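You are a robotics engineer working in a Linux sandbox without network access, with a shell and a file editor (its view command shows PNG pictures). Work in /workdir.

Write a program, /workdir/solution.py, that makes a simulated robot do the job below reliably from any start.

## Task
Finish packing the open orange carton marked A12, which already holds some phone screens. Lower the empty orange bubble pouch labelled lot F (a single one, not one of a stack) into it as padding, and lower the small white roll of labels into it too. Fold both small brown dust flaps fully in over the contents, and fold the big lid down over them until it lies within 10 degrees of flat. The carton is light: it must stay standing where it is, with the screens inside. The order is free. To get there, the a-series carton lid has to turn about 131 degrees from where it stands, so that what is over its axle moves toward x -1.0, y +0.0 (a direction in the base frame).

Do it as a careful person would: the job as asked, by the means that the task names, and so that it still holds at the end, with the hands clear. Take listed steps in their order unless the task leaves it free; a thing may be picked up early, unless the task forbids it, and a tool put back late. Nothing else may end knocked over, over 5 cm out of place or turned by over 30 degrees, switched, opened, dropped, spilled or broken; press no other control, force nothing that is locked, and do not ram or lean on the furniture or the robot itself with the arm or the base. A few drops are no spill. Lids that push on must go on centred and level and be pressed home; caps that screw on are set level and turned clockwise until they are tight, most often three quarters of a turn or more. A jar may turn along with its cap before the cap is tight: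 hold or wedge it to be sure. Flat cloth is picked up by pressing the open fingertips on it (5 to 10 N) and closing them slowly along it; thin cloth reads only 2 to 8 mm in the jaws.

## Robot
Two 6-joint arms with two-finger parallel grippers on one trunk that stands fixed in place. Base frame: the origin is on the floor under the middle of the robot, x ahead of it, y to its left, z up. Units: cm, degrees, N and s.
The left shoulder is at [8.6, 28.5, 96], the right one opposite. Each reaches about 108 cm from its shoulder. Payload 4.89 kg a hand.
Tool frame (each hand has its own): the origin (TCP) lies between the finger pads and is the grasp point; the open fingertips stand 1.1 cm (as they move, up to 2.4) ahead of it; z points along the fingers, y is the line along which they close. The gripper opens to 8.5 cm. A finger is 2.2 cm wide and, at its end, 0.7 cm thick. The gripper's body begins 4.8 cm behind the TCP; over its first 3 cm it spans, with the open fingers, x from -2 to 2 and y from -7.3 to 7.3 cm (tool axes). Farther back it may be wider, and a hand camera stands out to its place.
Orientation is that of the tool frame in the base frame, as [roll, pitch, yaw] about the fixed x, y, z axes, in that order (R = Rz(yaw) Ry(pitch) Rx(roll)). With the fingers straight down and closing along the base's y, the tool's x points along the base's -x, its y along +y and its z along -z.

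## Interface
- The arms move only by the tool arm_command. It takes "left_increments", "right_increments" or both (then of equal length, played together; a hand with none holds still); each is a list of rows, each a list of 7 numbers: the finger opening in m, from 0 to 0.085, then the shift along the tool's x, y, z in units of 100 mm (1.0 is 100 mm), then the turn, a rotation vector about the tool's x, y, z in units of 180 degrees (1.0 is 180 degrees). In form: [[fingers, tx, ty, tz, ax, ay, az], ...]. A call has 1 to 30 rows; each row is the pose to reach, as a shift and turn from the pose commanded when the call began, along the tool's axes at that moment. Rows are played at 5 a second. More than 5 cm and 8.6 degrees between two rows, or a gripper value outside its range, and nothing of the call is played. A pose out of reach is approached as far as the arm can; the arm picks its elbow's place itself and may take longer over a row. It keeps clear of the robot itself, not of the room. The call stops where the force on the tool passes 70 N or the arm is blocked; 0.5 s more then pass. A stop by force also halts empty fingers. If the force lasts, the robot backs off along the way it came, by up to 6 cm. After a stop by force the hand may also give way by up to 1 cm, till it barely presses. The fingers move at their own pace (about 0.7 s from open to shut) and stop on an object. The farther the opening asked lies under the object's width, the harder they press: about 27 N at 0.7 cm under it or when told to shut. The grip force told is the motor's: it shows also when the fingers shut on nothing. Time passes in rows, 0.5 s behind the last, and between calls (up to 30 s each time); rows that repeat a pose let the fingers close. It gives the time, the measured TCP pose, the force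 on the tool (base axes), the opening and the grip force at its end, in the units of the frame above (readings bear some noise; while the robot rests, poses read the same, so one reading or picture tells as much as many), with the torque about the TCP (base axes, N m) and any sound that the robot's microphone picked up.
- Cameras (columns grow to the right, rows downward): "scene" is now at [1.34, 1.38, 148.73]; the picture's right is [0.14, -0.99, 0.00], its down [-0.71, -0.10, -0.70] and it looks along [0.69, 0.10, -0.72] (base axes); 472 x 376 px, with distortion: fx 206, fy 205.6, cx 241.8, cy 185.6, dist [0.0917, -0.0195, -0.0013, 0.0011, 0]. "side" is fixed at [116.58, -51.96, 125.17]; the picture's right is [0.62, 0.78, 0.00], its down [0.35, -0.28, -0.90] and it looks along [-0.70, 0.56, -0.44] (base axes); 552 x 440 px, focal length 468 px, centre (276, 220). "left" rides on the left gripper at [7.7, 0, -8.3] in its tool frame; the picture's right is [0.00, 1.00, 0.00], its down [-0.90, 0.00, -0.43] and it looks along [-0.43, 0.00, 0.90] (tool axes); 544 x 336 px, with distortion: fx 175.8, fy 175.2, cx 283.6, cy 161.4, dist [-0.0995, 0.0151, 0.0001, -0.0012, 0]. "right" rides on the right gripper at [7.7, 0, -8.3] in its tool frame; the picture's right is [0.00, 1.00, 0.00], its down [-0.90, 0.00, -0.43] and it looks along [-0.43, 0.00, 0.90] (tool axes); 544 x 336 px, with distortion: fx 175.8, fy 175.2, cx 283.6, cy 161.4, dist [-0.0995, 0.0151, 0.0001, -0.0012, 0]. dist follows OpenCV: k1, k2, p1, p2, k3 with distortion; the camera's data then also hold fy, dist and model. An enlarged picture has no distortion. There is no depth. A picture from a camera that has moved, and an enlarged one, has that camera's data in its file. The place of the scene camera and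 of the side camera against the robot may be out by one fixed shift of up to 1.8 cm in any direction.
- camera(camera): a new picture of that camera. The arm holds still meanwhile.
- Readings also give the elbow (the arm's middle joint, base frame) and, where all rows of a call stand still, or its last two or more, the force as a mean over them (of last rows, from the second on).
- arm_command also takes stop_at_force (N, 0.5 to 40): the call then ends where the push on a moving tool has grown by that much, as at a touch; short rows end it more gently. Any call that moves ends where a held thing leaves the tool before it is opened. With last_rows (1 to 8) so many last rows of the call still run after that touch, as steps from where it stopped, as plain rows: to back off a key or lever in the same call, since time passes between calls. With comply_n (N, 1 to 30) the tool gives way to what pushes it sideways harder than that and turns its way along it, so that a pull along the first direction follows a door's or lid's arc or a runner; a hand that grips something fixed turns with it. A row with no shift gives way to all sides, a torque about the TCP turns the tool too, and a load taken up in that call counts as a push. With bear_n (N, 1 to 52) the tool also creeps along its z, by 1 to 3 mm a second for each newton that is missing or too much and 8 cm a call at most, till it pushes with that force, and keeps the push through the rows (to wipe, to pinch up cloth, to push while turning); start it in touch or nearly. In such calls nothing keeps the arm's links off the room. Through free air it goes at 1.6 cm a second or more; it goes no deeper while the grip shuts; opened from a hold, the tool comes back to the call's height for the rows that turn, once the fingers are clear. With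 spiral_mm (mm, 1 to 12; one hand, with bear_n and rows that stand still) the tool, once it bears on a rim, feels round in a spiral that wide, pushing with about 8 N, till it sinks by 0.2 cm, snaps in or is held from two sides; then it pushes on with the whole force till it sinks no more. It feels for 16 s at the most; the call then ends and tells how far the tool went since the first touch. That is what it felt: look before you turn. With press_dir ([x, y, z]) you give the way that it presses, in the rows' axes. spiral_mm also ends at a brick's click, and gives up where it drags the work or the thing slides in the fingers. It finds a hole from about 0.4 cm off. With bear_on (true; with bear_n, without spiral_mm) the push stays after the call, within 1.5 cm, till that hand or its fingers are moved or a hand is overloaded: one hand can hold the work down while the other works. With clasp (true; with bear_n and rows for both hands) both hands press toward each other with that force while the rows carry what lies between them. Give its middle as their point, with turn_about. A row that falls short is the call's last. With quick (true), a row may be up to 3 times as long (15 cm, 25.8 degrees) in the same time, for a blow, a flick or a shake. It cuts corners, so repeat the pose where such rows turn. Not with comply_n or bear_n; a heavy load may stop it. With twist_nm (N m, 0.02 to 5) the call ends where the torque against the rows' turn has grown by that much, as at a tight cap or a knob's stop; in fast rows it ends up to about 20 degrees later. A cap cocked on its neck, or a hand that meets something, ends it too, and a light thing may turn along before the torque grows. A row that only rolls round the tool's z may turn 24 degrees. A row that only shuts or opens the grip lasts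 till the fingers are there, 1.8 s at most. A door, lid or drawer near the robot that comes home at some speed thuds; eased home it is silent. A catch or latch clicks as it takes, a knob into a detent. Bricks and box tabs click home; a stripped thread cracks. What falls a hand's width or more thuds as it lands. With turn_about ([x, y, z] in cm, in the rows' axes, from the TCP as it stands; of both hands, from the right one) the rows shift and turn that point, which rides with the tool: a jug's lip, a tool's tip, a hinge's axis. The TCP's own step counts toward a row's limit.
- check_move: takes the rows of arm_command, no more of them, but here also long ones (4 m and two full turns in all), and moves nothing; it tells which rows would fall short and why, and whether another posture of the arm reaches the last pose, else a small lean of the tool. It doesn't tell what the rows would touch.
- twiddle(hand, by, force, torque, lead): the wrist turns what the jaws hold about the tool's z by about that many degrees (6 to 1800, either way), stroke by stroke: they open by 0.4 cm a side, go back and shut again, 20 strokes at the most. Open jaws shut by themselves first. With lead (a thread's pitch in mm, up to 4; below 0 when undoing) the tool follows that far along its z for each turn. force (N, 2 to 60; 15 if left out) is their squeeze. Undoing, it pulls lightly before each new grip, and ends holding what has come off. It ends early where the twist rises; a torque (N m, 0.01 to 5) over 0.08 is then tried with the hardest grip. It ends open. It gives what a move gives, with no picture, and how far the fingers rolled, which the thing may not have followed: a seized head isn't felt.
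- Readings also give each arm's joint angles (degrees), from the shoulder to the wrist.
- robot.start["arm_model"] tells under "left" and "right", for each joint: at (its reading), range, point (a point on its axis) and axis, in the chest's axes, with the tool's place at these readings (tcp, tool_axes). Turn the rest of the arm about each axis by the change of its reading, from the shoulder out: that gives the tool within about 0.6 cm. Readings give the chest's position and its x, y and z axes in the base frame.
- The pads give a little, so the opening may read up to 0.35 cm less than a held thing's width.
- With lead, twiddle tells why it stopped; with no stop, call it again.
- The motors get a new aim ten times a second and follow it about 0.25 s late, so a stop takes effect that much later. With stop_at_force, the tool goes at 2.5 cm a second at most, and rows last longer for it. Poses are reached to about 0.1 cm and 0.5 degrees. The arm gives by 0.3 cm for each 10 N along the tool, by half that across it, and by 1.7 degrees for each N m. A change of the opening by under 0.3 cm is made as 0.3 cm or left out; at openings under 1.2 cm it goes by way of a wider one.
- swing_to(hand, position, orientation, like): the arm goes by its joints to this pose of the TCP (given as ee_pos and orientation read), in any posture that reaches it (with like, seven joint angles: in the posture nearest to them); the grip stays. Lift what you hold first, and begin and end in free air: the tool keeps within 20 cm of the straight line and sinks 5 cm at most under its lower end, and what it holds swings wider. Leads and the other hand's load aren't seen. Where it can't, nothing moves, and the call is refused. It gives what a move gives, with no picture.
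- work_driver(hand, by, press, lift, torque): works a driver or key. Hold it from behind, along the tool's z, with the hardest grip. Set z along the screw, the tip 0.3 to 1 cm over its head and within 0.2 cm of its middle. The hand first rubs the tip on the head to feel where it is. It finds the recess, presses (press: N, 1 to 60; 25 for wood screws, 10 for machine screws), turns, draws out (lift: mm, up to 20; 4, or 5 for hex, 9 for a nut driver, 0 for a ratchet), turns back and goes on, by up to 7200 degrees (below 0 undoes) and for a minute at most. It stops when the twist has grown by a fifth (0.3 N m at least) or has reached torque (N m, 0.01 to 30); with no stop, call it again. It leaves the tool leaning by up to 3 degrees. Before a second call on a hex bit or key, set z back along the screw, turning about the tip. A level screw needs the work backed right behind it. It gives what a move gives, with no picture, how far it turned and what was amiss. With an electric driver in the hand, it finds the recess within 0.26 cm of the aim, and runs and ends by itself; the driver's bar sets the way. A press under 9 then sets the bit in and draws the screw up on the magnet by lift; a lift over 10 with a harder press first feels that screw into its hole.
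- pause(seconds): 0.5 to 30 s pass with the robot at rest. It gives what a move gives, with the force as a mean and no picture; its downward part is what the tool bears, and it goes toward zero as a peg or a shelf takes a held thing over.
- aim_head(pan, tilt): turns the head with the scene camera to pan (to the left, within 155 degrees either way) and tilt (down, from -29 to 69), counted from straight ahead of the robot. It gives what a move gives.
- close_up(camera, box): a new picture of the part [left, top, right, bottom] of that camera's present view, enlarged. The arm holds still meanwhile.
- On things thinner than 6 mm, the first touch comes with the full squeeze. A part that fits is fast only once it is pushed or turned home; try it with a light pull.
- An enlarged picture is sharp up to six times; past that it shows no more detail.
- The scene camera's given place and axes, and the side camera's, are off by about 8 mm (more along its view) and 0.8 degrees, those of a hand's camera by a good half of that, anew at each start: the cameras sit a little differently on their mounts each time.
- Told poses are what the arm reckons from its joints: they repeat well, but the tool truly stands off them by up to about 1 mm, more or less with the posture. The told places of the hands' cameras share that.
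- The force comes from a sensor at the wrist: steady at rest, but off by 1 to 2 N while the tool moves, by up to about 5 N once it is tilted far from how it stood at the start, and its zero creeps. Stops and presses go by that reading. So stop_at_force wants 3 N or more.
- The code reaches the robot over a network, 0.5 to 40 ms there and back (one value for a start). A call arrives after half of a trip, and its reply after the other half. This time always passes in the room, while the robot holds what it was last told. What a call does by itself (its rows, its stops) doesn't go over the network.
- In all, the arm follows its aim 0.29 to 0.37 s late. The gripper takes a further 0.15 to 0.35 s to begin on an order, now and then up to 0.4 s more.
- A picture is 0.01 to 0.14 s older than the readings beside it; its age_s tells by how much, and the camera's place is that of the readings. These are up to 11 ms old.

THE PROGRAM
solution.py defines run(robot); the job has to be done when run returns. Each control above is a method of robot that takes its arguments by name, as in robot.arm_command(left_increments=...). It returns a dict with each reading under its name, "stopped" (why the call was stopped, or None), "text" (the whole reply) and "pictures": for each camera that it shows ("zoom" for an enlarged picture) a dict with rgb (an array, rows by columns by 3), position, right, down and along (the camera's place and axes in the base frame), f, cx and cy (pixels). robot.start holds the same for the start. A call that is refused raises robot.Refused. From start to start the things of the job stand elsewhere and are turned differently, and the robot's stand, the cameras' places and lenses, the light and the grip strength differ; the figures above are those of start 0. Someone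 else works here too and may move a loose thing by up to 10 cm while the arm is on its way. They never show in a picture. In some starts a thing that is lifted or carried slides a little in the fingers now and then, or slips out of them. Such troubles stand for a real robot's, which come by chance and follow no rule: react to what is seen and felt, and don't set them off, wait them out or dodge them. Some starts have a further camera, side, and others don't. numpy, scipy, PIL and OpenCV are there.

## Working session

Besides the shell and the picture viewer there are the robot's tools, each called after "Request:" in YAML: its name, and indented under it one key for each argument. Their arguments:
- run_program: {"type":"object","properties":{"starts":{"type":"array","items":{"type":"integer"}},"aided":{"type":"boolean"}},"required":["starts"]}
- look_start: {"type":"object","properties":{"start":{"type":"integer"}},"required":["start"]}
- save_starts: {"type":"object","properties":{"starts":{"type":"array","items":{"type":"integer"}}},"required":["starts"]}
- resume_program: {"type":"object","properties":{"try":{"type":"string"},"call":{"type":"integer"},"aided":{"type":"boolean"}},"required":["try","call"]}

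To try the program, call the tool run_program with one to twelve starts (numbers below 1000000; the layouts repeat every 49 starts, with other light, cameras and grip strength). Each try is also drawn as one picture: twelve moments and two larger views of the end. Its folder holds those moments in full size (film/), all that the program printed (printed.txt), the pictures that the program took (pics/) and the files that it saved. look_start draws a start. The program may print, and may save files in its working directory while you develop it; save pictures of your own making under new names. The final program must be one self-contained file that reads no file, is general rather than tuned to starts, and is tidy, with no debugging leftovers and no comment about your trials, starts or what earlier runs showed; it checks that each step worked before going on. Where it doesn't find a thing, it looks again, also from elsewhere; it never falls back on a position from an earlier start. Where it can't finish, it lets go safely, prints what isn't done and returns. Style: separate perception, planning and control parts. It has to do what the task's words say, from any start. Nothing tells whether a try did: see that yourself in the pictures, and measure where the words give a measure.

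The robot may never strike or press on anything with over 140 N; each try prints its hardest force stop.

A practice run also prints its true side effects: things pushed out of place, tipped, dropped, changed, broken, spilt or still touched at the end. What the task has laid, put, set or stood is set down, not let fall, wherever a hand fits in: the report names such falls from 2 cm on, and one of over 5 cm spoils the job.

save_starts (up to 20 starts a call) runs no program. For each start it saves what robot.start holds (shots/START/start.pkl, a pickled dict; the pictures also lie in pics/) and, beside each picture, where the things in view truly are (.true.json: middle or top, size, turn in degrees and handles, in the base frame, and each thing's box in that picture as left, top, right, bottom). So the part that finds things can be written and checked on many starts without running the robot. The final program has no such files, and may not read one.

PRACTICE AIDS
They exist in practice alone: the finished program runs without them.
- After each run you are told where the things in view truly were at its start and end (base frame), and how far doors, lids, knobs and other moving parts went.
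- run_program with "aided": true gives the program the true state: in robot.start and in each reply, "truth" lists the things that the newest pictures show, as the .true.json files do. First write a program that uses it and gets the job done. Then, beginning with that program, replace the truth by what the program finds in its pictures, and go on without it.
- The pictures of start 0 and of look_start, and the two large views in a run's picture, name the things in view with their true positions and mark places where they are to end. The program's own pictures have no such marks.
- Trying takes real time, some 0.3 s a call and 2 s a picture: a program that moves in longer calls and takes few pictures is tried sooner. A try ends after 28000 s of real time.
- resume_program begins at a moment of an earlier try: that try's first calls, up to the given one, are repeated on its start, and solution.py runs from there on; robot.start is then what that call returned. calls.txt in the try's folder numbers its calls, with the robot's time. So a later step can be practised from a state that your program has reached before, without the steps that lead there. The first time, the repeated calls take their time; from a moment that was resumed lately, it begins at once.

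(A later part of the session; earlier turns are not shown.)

```bash
cd /workdir; sed -n '/^def find_pouch/,/^def find_creased/p; /^def has_moved/,/^# Planning/p' solution.py
```

```text
def find_pouch(view, area, plates=()):
    """The rectangle of a single pouch, orange or labelled on all four sides, with nothing dark on it.
    The top of a stack shows larger."""
    def likeness(middles, yaw, length=POUCH_LENGTH):
        def border(grown):
            corners = rectangle(Z * 0.6, yaw, length + 2 * grown, POUCH_WIDTH + 2 * grown)
            return middles[:, None] + marks(sides_of(corners), 8)[0]

        def mean(image, grown):
            return share(view.at(image, border(grown)), view.sees(border(grown), plates), 0.85)

        seen = view.sees(border(-0.45), plates)
        rim = np.max([view.at(view.orange, border(-inset)) for inset in (0.15, 0.5, 0.9)], axis=0)
        printed = np.maximum(rim, view.at(view.white, border(-1.5))) * seen
        by_side = (printed.reshape(-1, 8, 4).sum(axis=1) + 0.5) / (seen.reshape(-1, 8, 4).sum(axis=1) + 1)
        return (share(rim, seen, 0.85) * ramp(by_side.min(axis=1), 0.05, 0.4)
                * mean(1 - view.orange, 0.7) ** 3 * mean(1 - view.dark, -2.5))

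    def outline(numbers):
        points, tangents = marks(sides_of(rectangle(np.r_[numbers[:2], BENCH_Z], *numbers[2:])), 14)
        side_shows = np.sum(np.cross(tangents, Z) * (view.position - points), axis=1) > 0
        return points + np.outer(np.where(side_shows, POUCH_NEAR_EDGE, POUCH_FAR_EDGE), Z), tangents

    middles = grid_over(area, 0.8)
    around = middles[:, None] + Z * POUCH_HEIGHT + ring(3.5, 12)
    middles = middles[(view.at(view.orange, around) * view.sees(around, plates)).mean(axis=1) > 0.25]
    if not len(middles):
        return None
    yaws = range(0, 180, 6)
    scores = np.array([likeness(middles, yaw) for yaw in yaws])
    row, column = np.unravel_index(np.argmax(scores), scores.shape)
    guess = [*middles[column, :2], yaws[row], POUCH_LENGTH, POUCH_WIDTH]
    x, y, yaw, length, width = fit_edges(view, view.orange, outline, guess, [1, 1, 6, 0.5, 0.3],
                                         (1.0, 0.5, 0.25), plates, strong=0.3)
    middle = np.array([x, y, BENCH_Z])
    pouch = Item(middle, yaw, likeness(middle[None], yaw, length)[0])
    return pouch if pouch.match > 0.45 else None


def find_creased_pouch(view, area, plates=()):
def has_moved(before, now, thing, item, plates, tolerance):
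    """Whether a thing, as it showed before, fits the present view better some way off its place."""
    length, width, height = SIZES[thing]
    points = grid_over(rectangle(Z * height, 0, length + 3, width + 3), 0.4) @ turn(Z, item.yaw).T + item.middle
    points = points[before.sees(points, plates)]
    old, new = (view.white if thing == ROLL else view.orange for view in (before, now))
    pattern = before.at(old, points)

    def likeness(shift):
        seen = now.sees(points + shift, plates)
        if seen.mean() < 0.3:
            return 0.0
        spreads = np.cov(pattern[seen], now.at(new, points + shift)[seen])
        return spreads[0, 1] / np.sqrt(spreads[0, 0] * spreads[1, 1] + 1e-4)

    shifts = grid_over(square_around(0 * Z, 9.6), 0.8)
    scores, near = np.array(list(map(likeness, shifts))), np.linalg.norm(shifts, axis=1) < tolerance
    return scores[near].max() < max(0.2, scores[~near].max() - 0.03)


def panel_edges(carton, index):
    """A panel's sides and tip; of the open lid, the tip of its tuck shows instead."""
    one_side, tip, other_side, _ = sides_of(carton.outline(index))
    if index == Carton.LID and carton.angles[index] > 90:
        tip = carton.tuck().point(np.array([0.75, 0.75]), np.array([-0.9, 0.9]))
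    return [one_side, tip, other_side]


def carton_edges(carton):
    """Points and directions along the top (counted twice), the foot and the panels."""
    top = sides_of(rectangle(carton.middle + Z * CARTON_HEIGHT, carton.yaw, CARTON_WIDTH - CARD, CARTON_LENGTH - CARD))
    panels = [edge for index in range(3) for edge in panel_edges(carton, index)]
    if carton.angles[Carton.LID] < 20:
        top, panels = sides_of(carton.outline(Carton.LID)), 3 * panel_edges(carton, Carton.LID)
    return marks(top + top + sides_of(carton.footprint()) + panels, 7)


def carton_likeness(view, carton, middles, step):
    """How well the carton's edges show if it stands at each of middles."""
    points, tangents = carton_edges(carton)
    seen = view.sees(points, carton.plates())
    trials = points[seen] + (middles - carton.middle)[:, None]
    return (view.contrast(trials, tangents[seen], step) - 0.35).sum(axis=1) / len(points)


def panel_angle(view, carton, index):
    """The angle at which a panel shows best: its edges, and its face, orange only outside the lid."""
    def likeness(angle):
        turned = carton.with_angle(index, angle)
        plate, plates = turned.panel(index), turned.plates()
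        points, tangents = marks(panel_edges(turned, index), 12)
        face = plate.point(*np.mgrid[-0.6:0.7:0.3, -0.8:0.9:0.2].reshape(2, -1))
        facing = unit(view.position - plate.middle) @ plate.axes[2]
        colour = view.orange if index == Carton.LID and facing > 0 else view.card
        return (share(view.contrast(points, tangents, 0.15), view.sees(points, plates))
                * ramp(share(view.at(colour, face), view.sees(face, plates)), 0.35, 0.85) * ramp(abs(facing), 0.05, 0.3))

    angles = np.arange(-6.0, 170.0, 2.0)
    scores = [likeness(angle) for angle in angles]
    return angles[np.argmax(scores)] if max(scores) > 0.55 else None


def fit_carton(view, guess):
    """Lays the carton on the picture's edges, looks for each panel all along its swing, and lays it again."""
    def built(numbers):
        return Carton(np.r_[numbers[:2], BENCH_Z], numbers[2], tuple(numbers[3:]))

    def laid(carton):
        return built(fit_edges(view, view.colour, lambda numbers: carton_edges(built(numbers)),
                               [*carton.middle[:2], carton.yaw, *carton.angles], [1, 1, 5, 10, 10, 10],
                               (0.8, 0.4, 0.2), carton.plates()))

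    fit = laid(guess)
    for index in (Carton.LID, 0, 1):
        angle = panel_angle(view, fit, index)
        fit = fit if angle is None else fit.with_angle(index, angle)
    return laid(fit)


def find_carton(view, guess=None, reach=3):
    """Searches within reach of guess, whose lid may be shut by now, or else wherever the picture
    shows a dark opening over the bench."""
    if guess is None:
        middles = grid_over(WORK_AREA, 0.8)
        inside, outside = (view.at(view.dark, middles[:, None] + Z * CARTON_HEIGHT + ring(radius)).mean(axis=1)
                           for radius in (3.5, 12))
        middles = middles[np.argsort(outside - inside)[:150]]
        trials = [Carton(middles[0], yaw) for yaw in range(-180, 180, 5)]
    else:
        middles = grid_over(square_around(guess.middle, reach), 0.5)
        trials = [replace(state, yaw=guess.yaw + twist) for twist in (0, -4, 4)
                  for state in (guess, guess.with_angle(Carton.LID, 0))]
    scores = np.array([carton_likeness(view, trial, middles, 0.5) for trial in trials])
    fits = [fit_carton(view, replace(trials[row], middle=middles[np.argmax(scores[row])]))
            for row in np.argsort(-scores.max(axis=1))[:4]]
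    scores = [carton_likeness(view, fit, fit.middle[None], 0.2)[0] for fit in fits]
    return fits[np.argmax(scores)] if max(scores) > (0.15 if guess is None else 0.25) else None


def is_packed(view, carton, thing):
    """Whether the roll stands on the screens, or the pouch fills the carton's opening."""
    plates = carton.plates()
    if thing == ROLL:
        floor = carton.footprint() + Z * (SCREENS_Z - BENCH_Z)
        roll = find_roll(view, floor, plates)
        return roll is not None and np.linalg.norm(roll.middle[:2] - carton.middle[:2]) < CARTON_LENGTH / 2 - 2
    points = np.array([carton.middle + across * heading(carton.yaw) + along * heading(carton.yaw + 90) + Z * 6.5
                       for across in range(-3, 4) for along in range(-6, 7)])
    return share(view.at(view.orange, points), view.sees(points, plates)) > 0.25


# ======================================================================================
# Planning
```

```bash
cd /workdir && ls && cat dev/build.sh && grep -n "RIM_Z" -r src && awk 'length>120{print FILENAME": "FNR": "$0}' src/*.py && grep -n "length, width = fit_edges" -A8 src/20_perception.py
```

```text
dev
pics
runs
shots
solution.py
src
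start0
v
#!/bin/bash
cd /workdir
if [ $# -gt 0 ]; then cat src/*.py "$@" > solution.py; else cat src/*.py | grep -v SCORE > solution.py; fi
python3 -c "import ast;ast.parse(open('solution.py').read())"; wc -l solution.py
src/10_model.py:26:RIM_Z = BENCH_Z + CARTON_HEIGHT
src/20_perception.py: 349:                 * ramp(share(view.at(colour, face), view.sees(face, plates)), 0.35, 0.85) * ramp(abs(facing), 0.05, 0.3))
258:    x, y, yaw, length, width = fit_edges(view, view.orange, outline, guess, [1, 1, 6, 0.5, 0.3],
259-                                         (1.0, 0.5, 0.25), plates, strong=0.3)
260-    middle = np.array([x, y, BENCH_Z])
261-    pouch = Item(middle, yaw, likeness(middle[None], yaw, length)[0])
262-    SCORE[0] = pouch.match, length, width
263-    return pouch if pouch.match > 0.45 else None
264-
265-
266-def find_creased_pouch(view, area, plates=()):
```

```bash
cd /workdir && cat src/10_model.py && sed -n 1,330p src/20_perception.py
```

```text
"""Pack the open carton: lay the pouch and the label roll in it, fold both dust flaps, shut the lid.

Parts, in this order: models (what the things and the robot look like), perception (pictures to
places), planning (places to hand paths), control (hand paths to robot calls) and the job itself.
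Units are cm, degrees and N, in the robot's base frame.
"""
import heapq
import itertools
from dataclasses import dataclass, field, replace
from typing import NamedTuple

import cv2
import numpy as np
from scipy.optimize import least_squares
from scipy.spatial.transform import Rotation

# ======================================================================================
# Models
# ======================================================================================

X, Y, Z = np.eye(3)

BENCH_Z = 75.0

CARTON_WIDTH, CARTON_LENGTH, CARTON_HEIGHT = 10.2, 19.1, 10.3
RIM_Z = BENCH_Z + CARTON_HEIGHT
SCREENS_Z = BENCH_Z + 1.5
CARD = 0.2
LID_LENGTH, TUCK_LENGTH, TUCK_ANGLE = 9.9, 2.2, 14.0
FLAP_LENGTH, FLAP_WIDTH = 4.5, 9.4
FLAP_CORNERS = np.array([-4.33, -4.33, 3.05, 4.9])    # toward the lid; a flap tapers on that side

ROLL, POUCH = "roll", "pouch"
POUCH_WIDTH, POUCH_LENGTH, POUCH_HEIGHT = 9.4, 18.2, 0.8
ROLL_RADIUS, ROLL_HEIGHT, CORE_RADIUS = 4.0, 3.6, 1.2
SIZES = {ROLL: (2 * ROLL_RADIUS, 2 * ROLL_RADIUS, ROLL_HEIGHT), POUCH: (POUCH_LENGTH, POUCH_WIDTH, POUCH_HEIGHT)}

# The workplace's fixtures, from the point of the bench under the lamp's clamp: the lamp's
# gooseneck, its head and clamp as balls, and the top of the chair's back.
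LAMP_NECK = np.array([[0.0, 0.0, 2.4], [0.4, 0.0, 5.0], [1.5, 1.0, 12.0], [3.9, 5.3, 20.0],
                      [7.1, 12.7, 29.0], [11.8, 22.5, 38.0], [16.0, 26.7, 45.0],
                      [18.4, 26.9, 51.0], [19.4, 25.8, 54.3], [19.7, 22.3, 55.0]])
LAMP_NECK_RADIUS = 0.7
LAMP_BALLS = np.array([[22.0, 17.5, 53.3, 6.0], [1.5, 0.0, 0.0, 5.5]])
CHAIR_BACK = np.array([[-6.8, 64.3, 6.5], [-23.8, 46.3, 6.5]])
CHAIR_BACK_RADIUS = 3.8

OPEN = 8.5
PAD_HALF_WIDTH = 1.1
CAMERA_AT = np.array([7.7, 0.0, -8.3])


class Pose(NamedTuple):
    """The place of a tool: the TCP, and the tool's axes as columns."""
    p: np.ndarray
    R: np.ndarray

    def moved(self, shift):
        return Pose(self.p + shift, self.R)


class Plate(NamedTuple):
    """A rectangle of card; its axes are rows: along its two sides, then its outer normal."""
    middle: np.ndarray
    axes: np.ndarray
    half: np.ndarray

    def local(self, points):
        return (points - self.middle) @ self.axes.T

    def distance(self, points):
        beyond = np.abs(self.local(points)) - self.half
        return np.linalg.norm(np.maximum(beyond, 0), axis=-1) + np.minimum(beyond.max(-1), 0)

    def point(self, a, b):
        """The point at a and b, which run from -1 to 1 over the two sides."""
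        return (self.middle + np.multiply.outer(a, self.half[0] * self.axes[0])
                + np.multiply.outer(b, self.half[1] * self.axes[1]))


def unit(v):
    return v / np.linalg.norm(v, axis=-1, keepdims=True)


def wrap(degrees):
    return (degrees + 180) % 360 - 180


def heading(yaw):
    return np.array([np.cos(np.radians(yaw)), np.sin(np.radians(yaw)), 0.0])


def bearing(v):
    return np.degrees(np.arctan2(v[..., 1], v[..., 0]))


def turn(axis, degrees):
    return Rotation.from_rotvec(np.multiply.outer(np.radians(degrees), axis)).as_matrix()


def angle_between(A, B):
    return np.degrees(np.arccos(np.clip((np.sum(A * B) - 1) / 2, -1, 1)))


def hand_axes(yaw, tilt=0.0, side=0.0):
    """Fingers down with the camera looking toward yaw, then leant over the camera and sideways."""
    return turn(Z, yaw) @ np.diag([-1.0, 1.0, -1.0]) @ turn(Y, -tilt) @ turn(X, side)


def fingertip_reach(opening):
    """How far the fingertips stand ahead of the TCP; they swing back as they open."""
    return np.sqrt(5.7 ** 2 - (opening / 2 - 0.6) ** 2) - 3.3


def chain(points, spacing):
    """Evenly spaced points along a polyline."""
    run = np.r_[0, np.cumsum(np.linalg.norm(np.diff(points, axis=0), axis=1))]
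    at = np.linspace(0, run[-1], int(np.ceil(run[-1] / spacing)) + 1)
    return np.stack([np.interp(at, run, column) for column in np.transpose(points)], axis=1)


def rectangle(middle, yaw, length, width):
    return np.array([middle + a * length / 2 * heading(yaw) + b * width / 2 * heading(yaw + 90)
                     for a, b in ((1, 1), (-1, 1), (-1, -1), (1, -1))])


def hinged_plate(hinge, outward, angle, length, width):
    """A panel on a level crease: shut it points against outward, at 90 degrees it stands up."""
    c, s = np.cos(np.radians(angle)), np.sin(np.radians(angle))
    radial, normal = s * Z - c * outward, c * Z + s * outward
    return Plate(hinge + radial * length / 2, np.array([radial, np.cross(Z, outward), normal]),
                 np.array([length, width, CARD / 2]) / 2)


@dataclass(frozen=True)
class Carton:
    """The carton; yaw points to the wall that bears the lid. Panels: two dust flaps, the lid."""
    middle: np.ndarray
    yaw: float
    angles: tuple = (140.0, 140.0, 135.0)

    LID = 2

    def with_angle(self, panel, angle):
        return replace(self, angles=self.angles[:panel] + (angle,) + self.angles[panel + 1:])

    def panel(self, index):
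        if index == self.LID:
            outward = heading(self.yaw)
            hinge = self.middle + outward * CARTON_WIDTH / 2 + Z * (CARTON_HEIGHT + CARD)
            return hinged_plate(hinge, outward, self.angles[index], LID_LENGTH, CARTON_LENGTH)
        outward = heading(self.yaw + (-90, 90)[index])
        hinge = self.middle + outward * (CARTON_LENGTH - CARD / 2) / 2 + Z * CARTON_HEIGHT
        return hinged_plate(hinge, outward, self.angles[index], FLAP_LENGTH, FLAP_WIDTH)

    def outline(self, index):
        """A panel's corners, from its hinge to its tip and back."""
        sideways = np.array([-1, -1, 1, 1]) if index == self.LID else FLAP_CORNERS / (FLAP_WIDTH / 2) * (1, -1)[index]
        return self.panel(index).point(np.array([-1, 1, 1, -1]), sideways)

    def tuck(self):
        return hinged_plate(self.panel(self.LID).point(1, 0), heading(self.yaw),
                            self.angles[self.LID] - 90 + TUCK_ANGLE, TUCK_LENGTH, CARTON_LENGTH - 1)

    def walls(self):
        walls = []
        for quarter, (depth, width) in enumerate([(CARTON_WIDTH, CARTON_LENGTH),
                                                  (CARTON_LENGTH, CARTON_WIDTH)] * 2):
            outward = heading(self.yaw + 90 * quarter)
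            foot = self.middle + outward * (depth - CARD / 2) / 2
            walls.append(hinged_plate(foot, outward, 90, CARTON_HEIGHT, width))
        return walls

    def plates(self):
        return [self.panel(index) for index in range(3)] + [self.tuck()] + self.walls()

    def footprint(self):
        return rectangle(self.middle, self.yaw + 90, CARTON_LENGTH, CARTON_WIDTH)


@dataclass(frozen=True)
class Item:
    """A thing on the bench: the point under its middle, the bearing of its length, and how well
    (0 to 1) it matched in the picture."""
    middle: np.ndarray
    yaw: float = 0.0
    match: float = 1.0


def footprint(thing, item):
    """Points along the outline of the roll or the pouch."""
    if thing == ROLL:
        return np.array([item.middle + ROLL_RADIUS * heading(yaw) for yaw in range(0, 360, 20)])
    corners = rectangle(item.middle, item.yaw, POUCH_LENGTH, POUCH_WIDTH)
    return np.vstack([chain(np.array([a, b]), 2.0)[:-1] for a, b in zip(corners, np.roll(corners, -1, axis=0))])


def fixture_balls(lamp):
    """The lamp and the chair's back as balls (x, y, z, radius)."""
    rods = (chain(LAMP_NECK, 1.5), LAMP_NECK_RADIUS), (chain(CHAIR_BACK, 3.0), CHAIR_BACK_RADIUS)
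    balls = np.vstack([np.c_[rod, np.full(len(rod), radius)] for rod, radius in rods] + [LAMP_BALLS])
    return np.c_[balls[:, :3] @ turn(Z, lamp.yaw).T + lamp.middle, balls[:, 3]]


def roll_balls(base):
    radius = ROLL_HEIGHT / 2
    return np.array([[*(base + Z * radius + (ROLL_RADIUS + 0.3 - radius) * heading(yaw)), radius]
                     for yaw in range(0, 360, 45)])


def hanging_pouch_balls(base, yaw):
    """A pouch pinched over base, as it will hang; yaw points across it."""
    return np.array([[*(base + across * heading(yaw) + side * out * heading(yaw + 90) + Z * up), 1.5]
                     for across in (-3.3, 0, 3.3) for side in (-1, 1)
                     for out, up in ((0, 2.5), (2.5, -0.5), (4.5, -2.8))])


def finger_balls(opening):
    """Both fingers as balls in the tool frame."""
    tip, half = fingertip_reach(opening), opening / 2
    pads = [[x, s * (half + 0.35), tip - 0.4, 0.4] for s in (-1, 1) for x in (-0.7, 0, 0.7)]
    backs = [[x, s * (half + 0.7), tip - back, 0.65] for s in (-1, 1) for x in (-0.45, 0.45)
             for back in np.arange(1.1, 3.8, 0.5)]
    return np.array(pads + backs)


def body_balls(opening):
    """The gripper's links, housing and cameras as balls in the tool frame."""
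    knuckle = np.array([0, opening / 2 + 2.6, fingertip_reach(opening) - 5.2])
    crank = np.array([0, 5.7 + opening / 11, -6.5 - opening / 3.6])
    link = chain(np.array([knuckle + [0, -1.7, 0.6], knuckle, crank]), 1.3)
    balls = [[x, s * y, z, 0.8] for _, y, z in link for s in (-1, 1) for x in (-0.6, 0.6)]
    balls += [[0, y, z, 2.0] for y, z in ((0, -5.0), (-1, -6.8), (1, -6.8), (-2.2, -8.6), (2.2, -8.6))]
    balls += [[x, y, -11.6, 1.2] for x, y, _ in 2.7 * np.array([heading(a) for a in range(0, 360, 45)])]
    balls += [[8.3, 0, -10.1, 2.1], [5.5, 0, -11.7, 1.0], [-4.3, 0, -9.7, 2.0], [-4.3, 0, -11.4, 2.0]]
    return np.array(balls + [[0, 0, -14.5, 3.9]])


GRIPPER_HULL = np.array([[0, 0, -5.0, 8.5], [5.0, 0, -10.5, 6.0], [0, 0, -12.0, 6.5]])


class Arm:
    """Closed-form kinematics of one arm in its elbow-up posture."""

    def __init__(self, name, start):
        model = start["arm_model"][name]
        points = np.array(model["point"]) + start["chest position"]
        across = np.array(model["axis"][1])

        def length_in_plane(v):
            return np.linalg.norm(v - (v @ across) * across)

        self.name = name
        self.base = points[0]
        self.upper = length_in_plane(points[3] - points[1])
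        self.fore = length_in_plane(points[4] - points[3])
        self.offset = (points[5] - points[0]) @ across
        self.wrist = np.linalg.norm(points[6] - points[5] - (points[6] - points[5]) @ np.array(
            model["axis"][6]) * np.array(model["axis"][6]))
        self.tool = abs((np.array(model["tcp"]) - model["point"][5]) @ np.array(model["axis"][6]))
        self.twist_limit = model["range"][6][1]

    def azimuth(self, centre):
        """The bearing of the arm's plane when its wrist's centre is there."""
        span = centre - self.base
        ratio = self.offset / np.linalg.norm(span[..., :2], axis=-1)
        return bearing(span) - np.degrees(np.arcsin(np.clip(ratio, -1, 1)))

    def links(self, P, R):
        """For n poses: the links as balls (n, m, 4), and how far (cm) each is from any limit."""
        pointing = R[:, :, 2]
        centre = P - self.tool * pointing
        azimuth = np.radians(self.azimuth(centre))
        ahead = np.stack([np.cos(azimuth), np.sin(azimuth), 0 * azimuth], axis=1)
        across = np.cross(Z, ahead)
        axle = np.cross(pointing, across)
        bend = np.linalg.norm(axle, axis=1)
        axle = axle / np.maximum(bend, 1e-6)[:, None]
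        second = centre - self.wrist * axle
        first = second - self.offset * across
        span = np.linalg.norm(first - self.base, axis=1)
        cosine = (self.upper ** 2 + span ** 2 - self.fore ** 2) / (2 * self.upper * span)
        rise = np.arcsin((first - self.base)[:, 2] / span) + np.arccos(np.clip(cosine, -1, 1))
        elbow = self.base + self.upper * (ahead * np.cos(rise)[:, None] + Z * np.sin(rise)[:, None])
        twist = np.degrees(np.arccos(np.clip(np.sum(-R[:, :, 0] * axle, axis=1), -1, 1)))
        slack = np.min([self.upper + self.fore - span, (span - 20) / 2,
                        (self.twist_limit - twist) / 4, (bend - 0.4) * 20], axis=0)
        inward = np.sign(self.offset) * across
        rods = [(self.base + 13.5 * inward, elbow + 13.5 * inward, 6.0, 7), (elbow, first, 4.4, 13),
                (first - 1.5 * inward, second, 4.2, 6), (second - 2 * axle, centre, 4.2, 5),
                (centre - 2 * pointing, centre + 7 * pointing, 4.1, 4)]
        balls = [np.c_[a + (b - a) * t, np.full(len(P), radius)]
                 for a, b, radius, count in rods for t in np.linspace(0, 1, count)]
        return np.stack(balls, axis=1), slack

    def lean_and_yaw(self, pose):
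        """An orientation as a lean from upright and a yaw, counted the way the wrist can turn."""
        pointing = pose.R[:, 2]
        axis = np.cross(-Z, pointing)
        lean = axis / max(np.linalg.norm(axis), 1e-9) * np.arccos(np.clip(-pointing[2], -1, 1))
        yaw = bearing(-(Rotation.from_rotvec(-lean).as_matrix() @ pose.R)[:, 0])
        azimuth = self.azimuth(pose.p - self.tool * pointing)
        return lean, azimuth + wrap(yaw - azimuth)

    def between(self, a, b, step=2.0, step_angle=5.0):
        """Evenly spaced poses after a, up to b."""
        (lean_a, yaw_a), (lean_b, yaw_b) = self.lean_and_yaw(a), self.lean_and_yaw(b)
        angle = np.hypot(np.degrees(np.linalg.norm(lean_b - lean_a)), yaw_b - yaw_a)
        count = max(1, int(np.ceil(max(np.linalg.norm(b.p - a.p) / step, angle / step_angle))))
        t = np.arange(1, count + 1) / count
        leans = Rotation.from_rotvec(lean_a + np.outer(t, lean_b - lean_a)).as_matrix()
        axes = leans @ turn(Z, yaw_a + t * (yaw_b - yaw_a)) @ hand_axes(0)
        return [Pose(a.p + share * (b.p - a.p), R) for share, R in zip(t, axes)]

    def along(self, poses, step=2.0, step_angle=5.0):
        """The given poses with evenly spaced ones between them."""
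        path = [poses[0]]
        for a, b in zip(poses, poses[1:]):
            path += self.between(a, b, step, step_angle)
        return path


@dataclass
class World:
    """What is known: each arm's tool pose, the fixtures as balls, the things, points of the bench,
    and the tool poses in which something went wrong."""
    hands: dict
    fixtures: np.ndarray = field(default_factory=lambda: np.zeros((0, 4)))
    carton: Carton = None
    roll: Item = None
    pouch: Item = None
    bench: list = field(default_factory=list)
    mishaps: list = field(default_factory=list)


# ======================================================================================
# Perception
# ======================================================================================

WORK_AREA = np.array([[x, y, BENCH_Z] for x in (54, 104) for y in (-46, 38)])
LAMP_AREA = np.array([[x, y, BENCH_Z] for x in (46, 72) for y in (-66, -36)])
# The outline of the open fingers' pads as the hand's camera sees it, in the tool frame.
PAD_OUTLINE = np.array([[-0.97, 4.26, -2.2], [-0.97, 4.26, 1.11], [0.97, 4.26, 1.11], [0.97, 5.06, 1.11],
< truncated lines 344-377 >
...     cv2.circle(self.free, self.project(ball[:3]).astype(int).tolist(),
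                           int(self.focal[0] * ball[3] / depth) + 2, 0, -1)

    def project(self, points):
        """Pixel columns and rows; what lies behind or far beside the camera falls outside."""
        local = (points - self.position) @ self.axes.T
        flat = local[..., :2] / np.maximum(local[..., 2:], 1e-3)
        flat = flat / np.maximum(1, np.linalg.norm(flat, axis=-1, keepdims=True) / 6)
        x, y = flat[..., 0], flat[..., 1]
        k1, k2, p1, p2, k3 = self.dist
        r = x * x + y * y
        radial = 1 + r * (k1 + r * (k2 + r * k3))
        bent = np.stack([x * radial + 2 * p1 * x * y + p2 * (r + 2 * x * x),
                         y * radial + 2 * p2 * x * y + p1 * (r + 2 * y * y)], axis=-1)
        return self.centre + self.focal * bent

    def box_around(self, points):
        pixels = self.project(points)
        low, high = np.clip([pixels.min(axis=0), pixels.max(axis=0)], 0, self.size).astype(int)
        return [*low.tolist(), *high.tolist()] if np.all(high - low > 16) else None

    def at(self, image, points):
        """The values of a map where the points show."""
        pixels = np.float32(self.project(points).reshape(-1, 2))
        rows = np.resize(pixels, (-(-len(pixels) // 1024), 1024, 2))
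        values = cv2.remap(image, rows, None, cv2.INTER_LINEAR, borderMode=cv2.BORDER_REPLICATE)
        return values.reshape(-1, *image.shape[2:])[:len(pixels)].reshape(points.shape[:-1] + image.shape[2:])

    def sees(self, points, plates=()):
        """Which points show, hidden neither by the hand nor by one of the plates."""
        pixels = self.project(points)
        seen = np.all((pixels > 1) & (pixels < self.size - 2), axis=-1) & (self.at(self.free, points) > 0.5)
        for plate in plates:
            eye, far = plate.local(self.position), plate.local(points)
            behind = far[..., 2] * np.sign(eye[2]) < -0.25
            crossing = eye + (far - eye) * (eye[2] / np.where(behind, eye[2] - far[..., 2], 1))[..., None]
            seen &= ~(behind & np.all(np.abs(crossing[..., :2]) < plate.half[:2] + 0.1, axis=-1))
        return seen

    def across(self, points, tangents):
        """The directions that cross lines in the picture."""
        return unit(np.cross(tangents, points - self.position))

    def contrast(self, points, tangents, step):
        """From 0 to 1, how much more the colour changes across the lines than along them."""
        across = self.across(points, tangents)
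        along = unit(np.cross(across, points - self.position))
        changes = [np.linalg.norm(self.at(self.colour, points + step * way) - self.at(self.colour, points - step * way),
                                  axis=-1) for way in (across, along)]
        return ramp(changes[0] - 1.5 * changes[1], 0, 6)


def grid_over(area, step):
    (x0, y0, z), (x1, y1, _) = np.min(area, axis=0), np.max(area, axis=0)
    return np.array([[x, y, z] for x in np.arange(x0, x1 + 0.01, step) for y in np.arange(y0, y1 + 0.01, step)])


def square_around(middle, half):
    return rectangle(middle, 0, 2 * half, 2 * half)


def marks(segments, count):
    """Points along segments, clear of their ends, and their directions."""
    starts, ends = np.transpose(segments, (1, 0, 2))
    shares = (np.arange(count)[:, None, None] + 0.5) / count
    return (starts + shares * (ends - starts)).reshape(-1, 3), np.tile(unit(ends - starts), (count, 1))


def sides_of(corners):
    return list(zip(corners, np.roll(corners, -1, axis=0)))


def ring(radius, count=24):
    return radius * np.array([heading(yaw) for yaw in np.arange(count) * 360 / count])


def share(values, seen, enough=0.5):
    """The mean of the values that are seen; it shrinks where not enough of them are."""
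    return (values * seen).sum(axis=-1) / np.maximum(seen.sum(axis=-1), enough * seen.shape[-1])


def nearest_edges(view, image, points, tangents, reach):
    """Looks across lines for edges: where they are, the way across, and their steps. In a colour
    image any step counts, in a map only a rise."""
    across = view.across(points, tangents)
    offsets = np.arange(-reach - 0.3, reach + 0.31, 0.05)
    lines = points[:, None] + offsets[:, None] * across[:, None]
    profiles = np.mean([view.at(image, lines + along * tangents[:, None]) for along in (-0.15, 0, 0.15)], axis=0)
    steps, offsets = profiles[:, 4:] - profiles[:, :-4], offsets[2:-2]
    steps = np.linalg.norm(steps, axis=-1) if image.ndim == 3 else np.maximum(steps, 0)
    peaks = np.argmax(steps * np.exp(-0.5 * (offsets / reach) ** 2), axis=1)
    near = steps ** 4 * (np.abs(offsets - offsets[peaks, None]) < 0.16) + 1e-12
    return points + (near @ offsets / near.sum(axis=1))[:, None] * across, across, steps[np.arange(len(peaks)), peaks]


def fit_edges(view, image, model, guess, spread, reaches, plates=(), strong=8.0):
    """Adjusts a model's numbers until its lines lie on edges of the image.

    model gives points and directions; spread tells how far each number may be from its guess.
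    Each of reaches is a round that looks so far for the edges; a step of strong counts fully.
    """
    numbers = guess = np.array(guess, float)
    for reach in reaches:
        points, tangents = model(numbers)
        found, across, steps = nearest_edges(view, image, points, tangents, reach)
        weights = view.sees(points, plates) * np.minimum(steps / strong, 1)

        def residuals(trial):
            misses = np.sum((model(trial)[0] - found) * across, axis=1) / (0.25 * reach)
            return np.r_[weights * np.sign(misses) * np.sqrt(np.log1p(misses ** 2)), (trial - guess) / spread]

        numbers = least_squares(residuals, numbers, x_scale=spread, max_nfev=12).x
    return numbers


class MountCheck:
    """Finds how far a hand's camera sits from its told place, by the dark outline of the open fingers.

    They stand still in its pictures while the background changes.
    """

    def __init__(self, picture, pose):
        self.first, self.pose, self.images = picture, pose, []
        self.add(picture)

    def add(self, picture):
        self.images.append(np.float32(picture["rgb"]))
        view, pose = View({**self.first, "rgb": np.mean(self.images, axis=0)}), self.pose
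        light = np.ascontiguousarray(view.colour[..., 0])
        sides = [PAD_OUTLINE, (PAD_OUTLINE * [1, -1, 1])[::-1]]
        points, tangents = marks([pair for side in sides for pair in zip(side, side[1:])], 8)
        points, tangents = pose.p + points @ pose.R.T, tangents @ pose.R.T
        outward = 0.1 * view.across(points, tangents)
        shifts = np.array(list(itertools.product(np.arange(-1.4, 1.41, 0.1), repeat=3)))
        trials = points - shifts[:, None] @ pose.R.T
        outside, inside = (np.minimum(view.at(light, trials + side * outward), 50) for side in (1, -1))
        scores = np.mean(outside - inside, axis=1)
        self.error = fit_edges(view, light, lambda shift: (points - pose.R @ shift, tangents),
                               shifts[np.argmax(scores)], 0.5, (0.15, 0.1))


def find_lamp(view):
    """Slides the gooseneck's shape over the bench until it lies on a thin line of the picture."""
    neck = chain(LAMP_NECK[1:], 1.0)
    middles, best = grid_over(LAMP_AREA, 0.4), None
    for yaw in (0, -4, 4, -8, 8):
        points = middles[:, None] + neck @ turn(Z, yaw).T
        across = 1.1 * view.across(points, np.gradient(points, axis=1))
        on, one, other = (view.at(view.colour, points + side * across) for side in (0, 1, -1))
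        lines = np.minimum(np.linalg.norm(on - one, axis=-1), np.linalg.norm(on - other, axis=-1))
        scores = share(ramp(lines, 3, 20), view.sees(points)) - 0.01 * abs(yaw)
        if best is None or scores.max() > best[0]:
            best = scores.max(), Item(middles[np.argmax(scores)], yaw)
    SCORE[0] = best[0]
    return best[1] if best[0] > 0.3 else None


def find_roll(view, area, plates=()):
    """The white disc with its brown core, standing on the level of area."""
    def likeness(middles):
        def mean(image, radius):
            points = middles[:, None] + Z * ROLL_HEIGHT + ring(radius)
            return share(view.at(image, points), view.sees(points, plates))

        face = np.minimum(mean(view.white, 1.8), mean(view.white, 3.4))
        return face * (1 - mean(view.white, 0.7)) * (1 - 0.7 * mean(view.white, 4.7))

    def circles(place):
        points = np.vstack([ring(ROLL_RADIUS, 48), ring(CORE_RADIUS)])
        return np.r_[place, area[0][2] + ROLL_HEIGHT] + points, unit(np.cross(Z, points))

    middles = grid_over(area, 0.5)
    middles = middles[view.at(view.white, middles[:, None] + Z * ROLL_HEIGHT + ring(2.6, 8)).mean(axis=1) > 0.3]
    if not len(middles):
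        return None
    place = fit_edges(view, view.colour, circles, middles[np.argmax(likeness(middles)), :2], 1.0, (0.4, 0.2), plates)
    middle = np.r_[place, area[0][2]]
    roll = Item(middle, match=likeness(middle[None])[0])
    SCORE[0] = roll.match
    return roll if roll.match > 0.4 else None


def find_pouch(view, area, plates=()):
    """The rectangle of a single pouch, orange or labelled on all four sides, with nothing dark on it.
    The top of a stack shows larger."""
    def likeness(middles, yaw, length=POUCH_LENGTH):
        def border(grown):
            corners = rectangle(Z * 0.6, yaw, length + 2 * grown, POUCH_WIDTH + 2 * grown)
            return middles[:, None] + marks(sides_of(corners), 8)[0]

        def mean(image, grown):
            return share(view.at(image, border(grown)), view.sees(border(grown), plates), 0.85)

        seen = view.sees(border(-0.45), plates)
        rim = np.max([view.at(view.orange, border(-inset)) for inset in (0.15, 0.5, 0.9)], axis=0)
        printed = np.maximum(rim, view.at(view.white, border(-1.5))) * seen
        by_side = (printed.reshape(-1, 8, 4).sum(axis=1) + 0.5) / (seen.reshape(-1, 8, 4).sum(axis=1) + 1)
        return (share(rim, seen, 0.85) * ramp(by_side.min(axis=1), 0.05, 0.4)
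                * mean(1 - view.orange, 0.7) ** 3 * mean(1 - view.dark, -2.5))

    def outline(numbers):
        points, tangents = marks(sides_of(rectangle(np.r_[numbers[:2], BENCH_Z], *numbers[2:])), 14)
        side_shows = np.sum(np.cross(tangents, Z) * (view.position - points), axis=1) > 0
        return points + np.outer(np.where(side_shows, POUCH_NEAR_EDGE, POUCH_FAR_EDGE), Z), tangents

    middles = grid_over(area, 0.8)
    around = middles[:, None] + Z * POUCH_HEIGHT + ring(3.5, 12)
    middles = middles[(view.at(view.orange, around) * view.sees(around, plates)).mean(axis=1) > 0.25]
    if not len(middles):
        return None
    yaws = range(0, 180, 6)
    scores = np.array([likeness(middles, yaw) for yaw in yaws])
    row, column = np.unravel_index(np.argmax(scores), scores.shape)
    guess = [*middles[column, :2], yaws[row], POUCH_LENGTH, POUCH_WIDTH]
    x, y, yaw, length, width = fit_edges(view, view.orange, outline, guess, [1, 1, 6, 0.5, 0.3],
                                         (1.0, 0.5, 0.25), plates, strong=0.3)
    middle = np.array([x, y, BENCH_Z])
    pouch = Item(middle, yaw, likeness(middle[None], yaw, length)[0])
    SCORE[0] = pouch.match, length, width
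    return pouch if pouch.match > 0.45 else None


def find_creased_pouch(view, area, plates=()):
    """A pouch that has been pinched lies shorter and humped: an orange patch of about its size,
    with nothing dark on it, whose whole border is in sight."""
    cell, low, high = 0.2, np.min(area, axis=0), np.max(area, axis=0)
    corner = low + [-POUCH_LENGTH, -POUCH_LENGTH, CREASED_HEIGHT]
    rows, columns = np.indices(((high - low + 2 * POUCH_LENGTH)[1::-1] / cell).astype(int))
    points = corner + cell * np.dstack([columns, rows, 0 * rows])
    seen = view.sees(points, plates)
    orange = np.uint8((view.at(view.orange, points) > 0.4) & seen)
    orange = cv2.morphologyEx(orange, cv2.MORPH_CLOSE, np.ones((7, 7), np.uint8))
    patches = []
    for contour in cv2.findContours(orange, cv2.RETR_EXTERNAL, cv2.CHAIN_APPROX_SIMPLE)[0]:
        _, sides, yaw = cv2.minAreaRect(contour)
        patch = cv2.fillConvexPoly(np.zeros_like(orange), cv2.convexHull(contour), 1)
        border = cv2.dilate(patch, np.ones((9, 9), np.uint8)) > patch
        inside = points[patch > 0]
        length = cell * max(sides) + cell
        width = len(inside) * cell ** 2 / length
        middle = inside.mean(axis=0) - Z * CREASED_HEIGHT
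        match = (ramp(abs(width - 9.0), 2.5, 1.2) * ramp(abs(length - 15.5), 4.5, 3) * seen[border].mean() ** 2
                 * ramp(view.at(view.dark, inside).mean(), 0.35, 0.15))
        if match>0.1: SCORE.append((match,width,length))
        if match > 0.45 and np.all(np.abs(middle - (low + high) / 2)[:2] < (high - low)[:2] / 2):
            patches.append(Item(middle, yaw + 90 * (sides[1] > sides[0]), match))
    return max(patches, key=lambda patch: patch.match, default=None)


def has_moved(before, now, thing, item, plates, tolerance):
    """Whether a thing, as it showed before, fits the present view better some way off its place."""
    length, width, height = SIZES[thing]
    points = grid_over(rectangle(Z * height, 0, length + 3, width + 3), 0.4) @ turn(Z, item.yaw).T + item.middle
    points = points[before.sees(points, plates)]
    old, new = (view.white if thing == ROLL else view.orange for view in (before, now))
    pattern = before.at(old, points)

    def likeness(shift):
        seen = now.sees(points + shift, plates)
        if seen.mean() < 0.3:
            return 0.0
        spreads = np.cov(pattern[seen], now.at(new, points + shift)[seen])
        return spreads[0, 1] / np.sqrt(spreads[0, 0] * spreads[1, 1] + 1e-4)

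    shifts = grid_over(square_around(0 * Z, 9.6), 0.8)
    scores, near = np.array(list(map(likeness, shifts))), np.linalg.norm(shifts, axis=1) < tolerance
    SCORE[0] = scores[near].max(), scores[~near].max()
    return scores[near].max() < max(0.2, scores[~near].max() - 0.03)


def panel_edges(carton, index):
    """A panel's sides and tip; of the open lid, the tip of its tuck shows instead."""
    one_side, tip, other_side, _ = sides_of(carton.outline(index))
    if index == Carton.LID and carton.angles[index] > 90:
        tip = carton.tuck().point(np.array([0.75, 0.75]), np.array([-0.9, 0.9]))
    return [one_side, tip, other_side]


def carton_edges(carton):
    """Points and directions along the top (counted twice), the foot and the panels."""
    top = sides_of(rectangle(carton.middle + Z * CARTON_HEIGHT, carton.yaw, CARTON_WIDTH - CARD, CARTON_LENGTH - CARD))
    panels = [edge for index in range(3) for edge in panel_edges(carton, index)]
    if carton.angles[Carton.LID] < 20:
        top, panels = sides_of(carton.outline(Carton.LID)), 3 * panel_edges(carton, Carton.LID)
    return marks(top + top + sides_of(carton.footprint()) + panels, 7)
```

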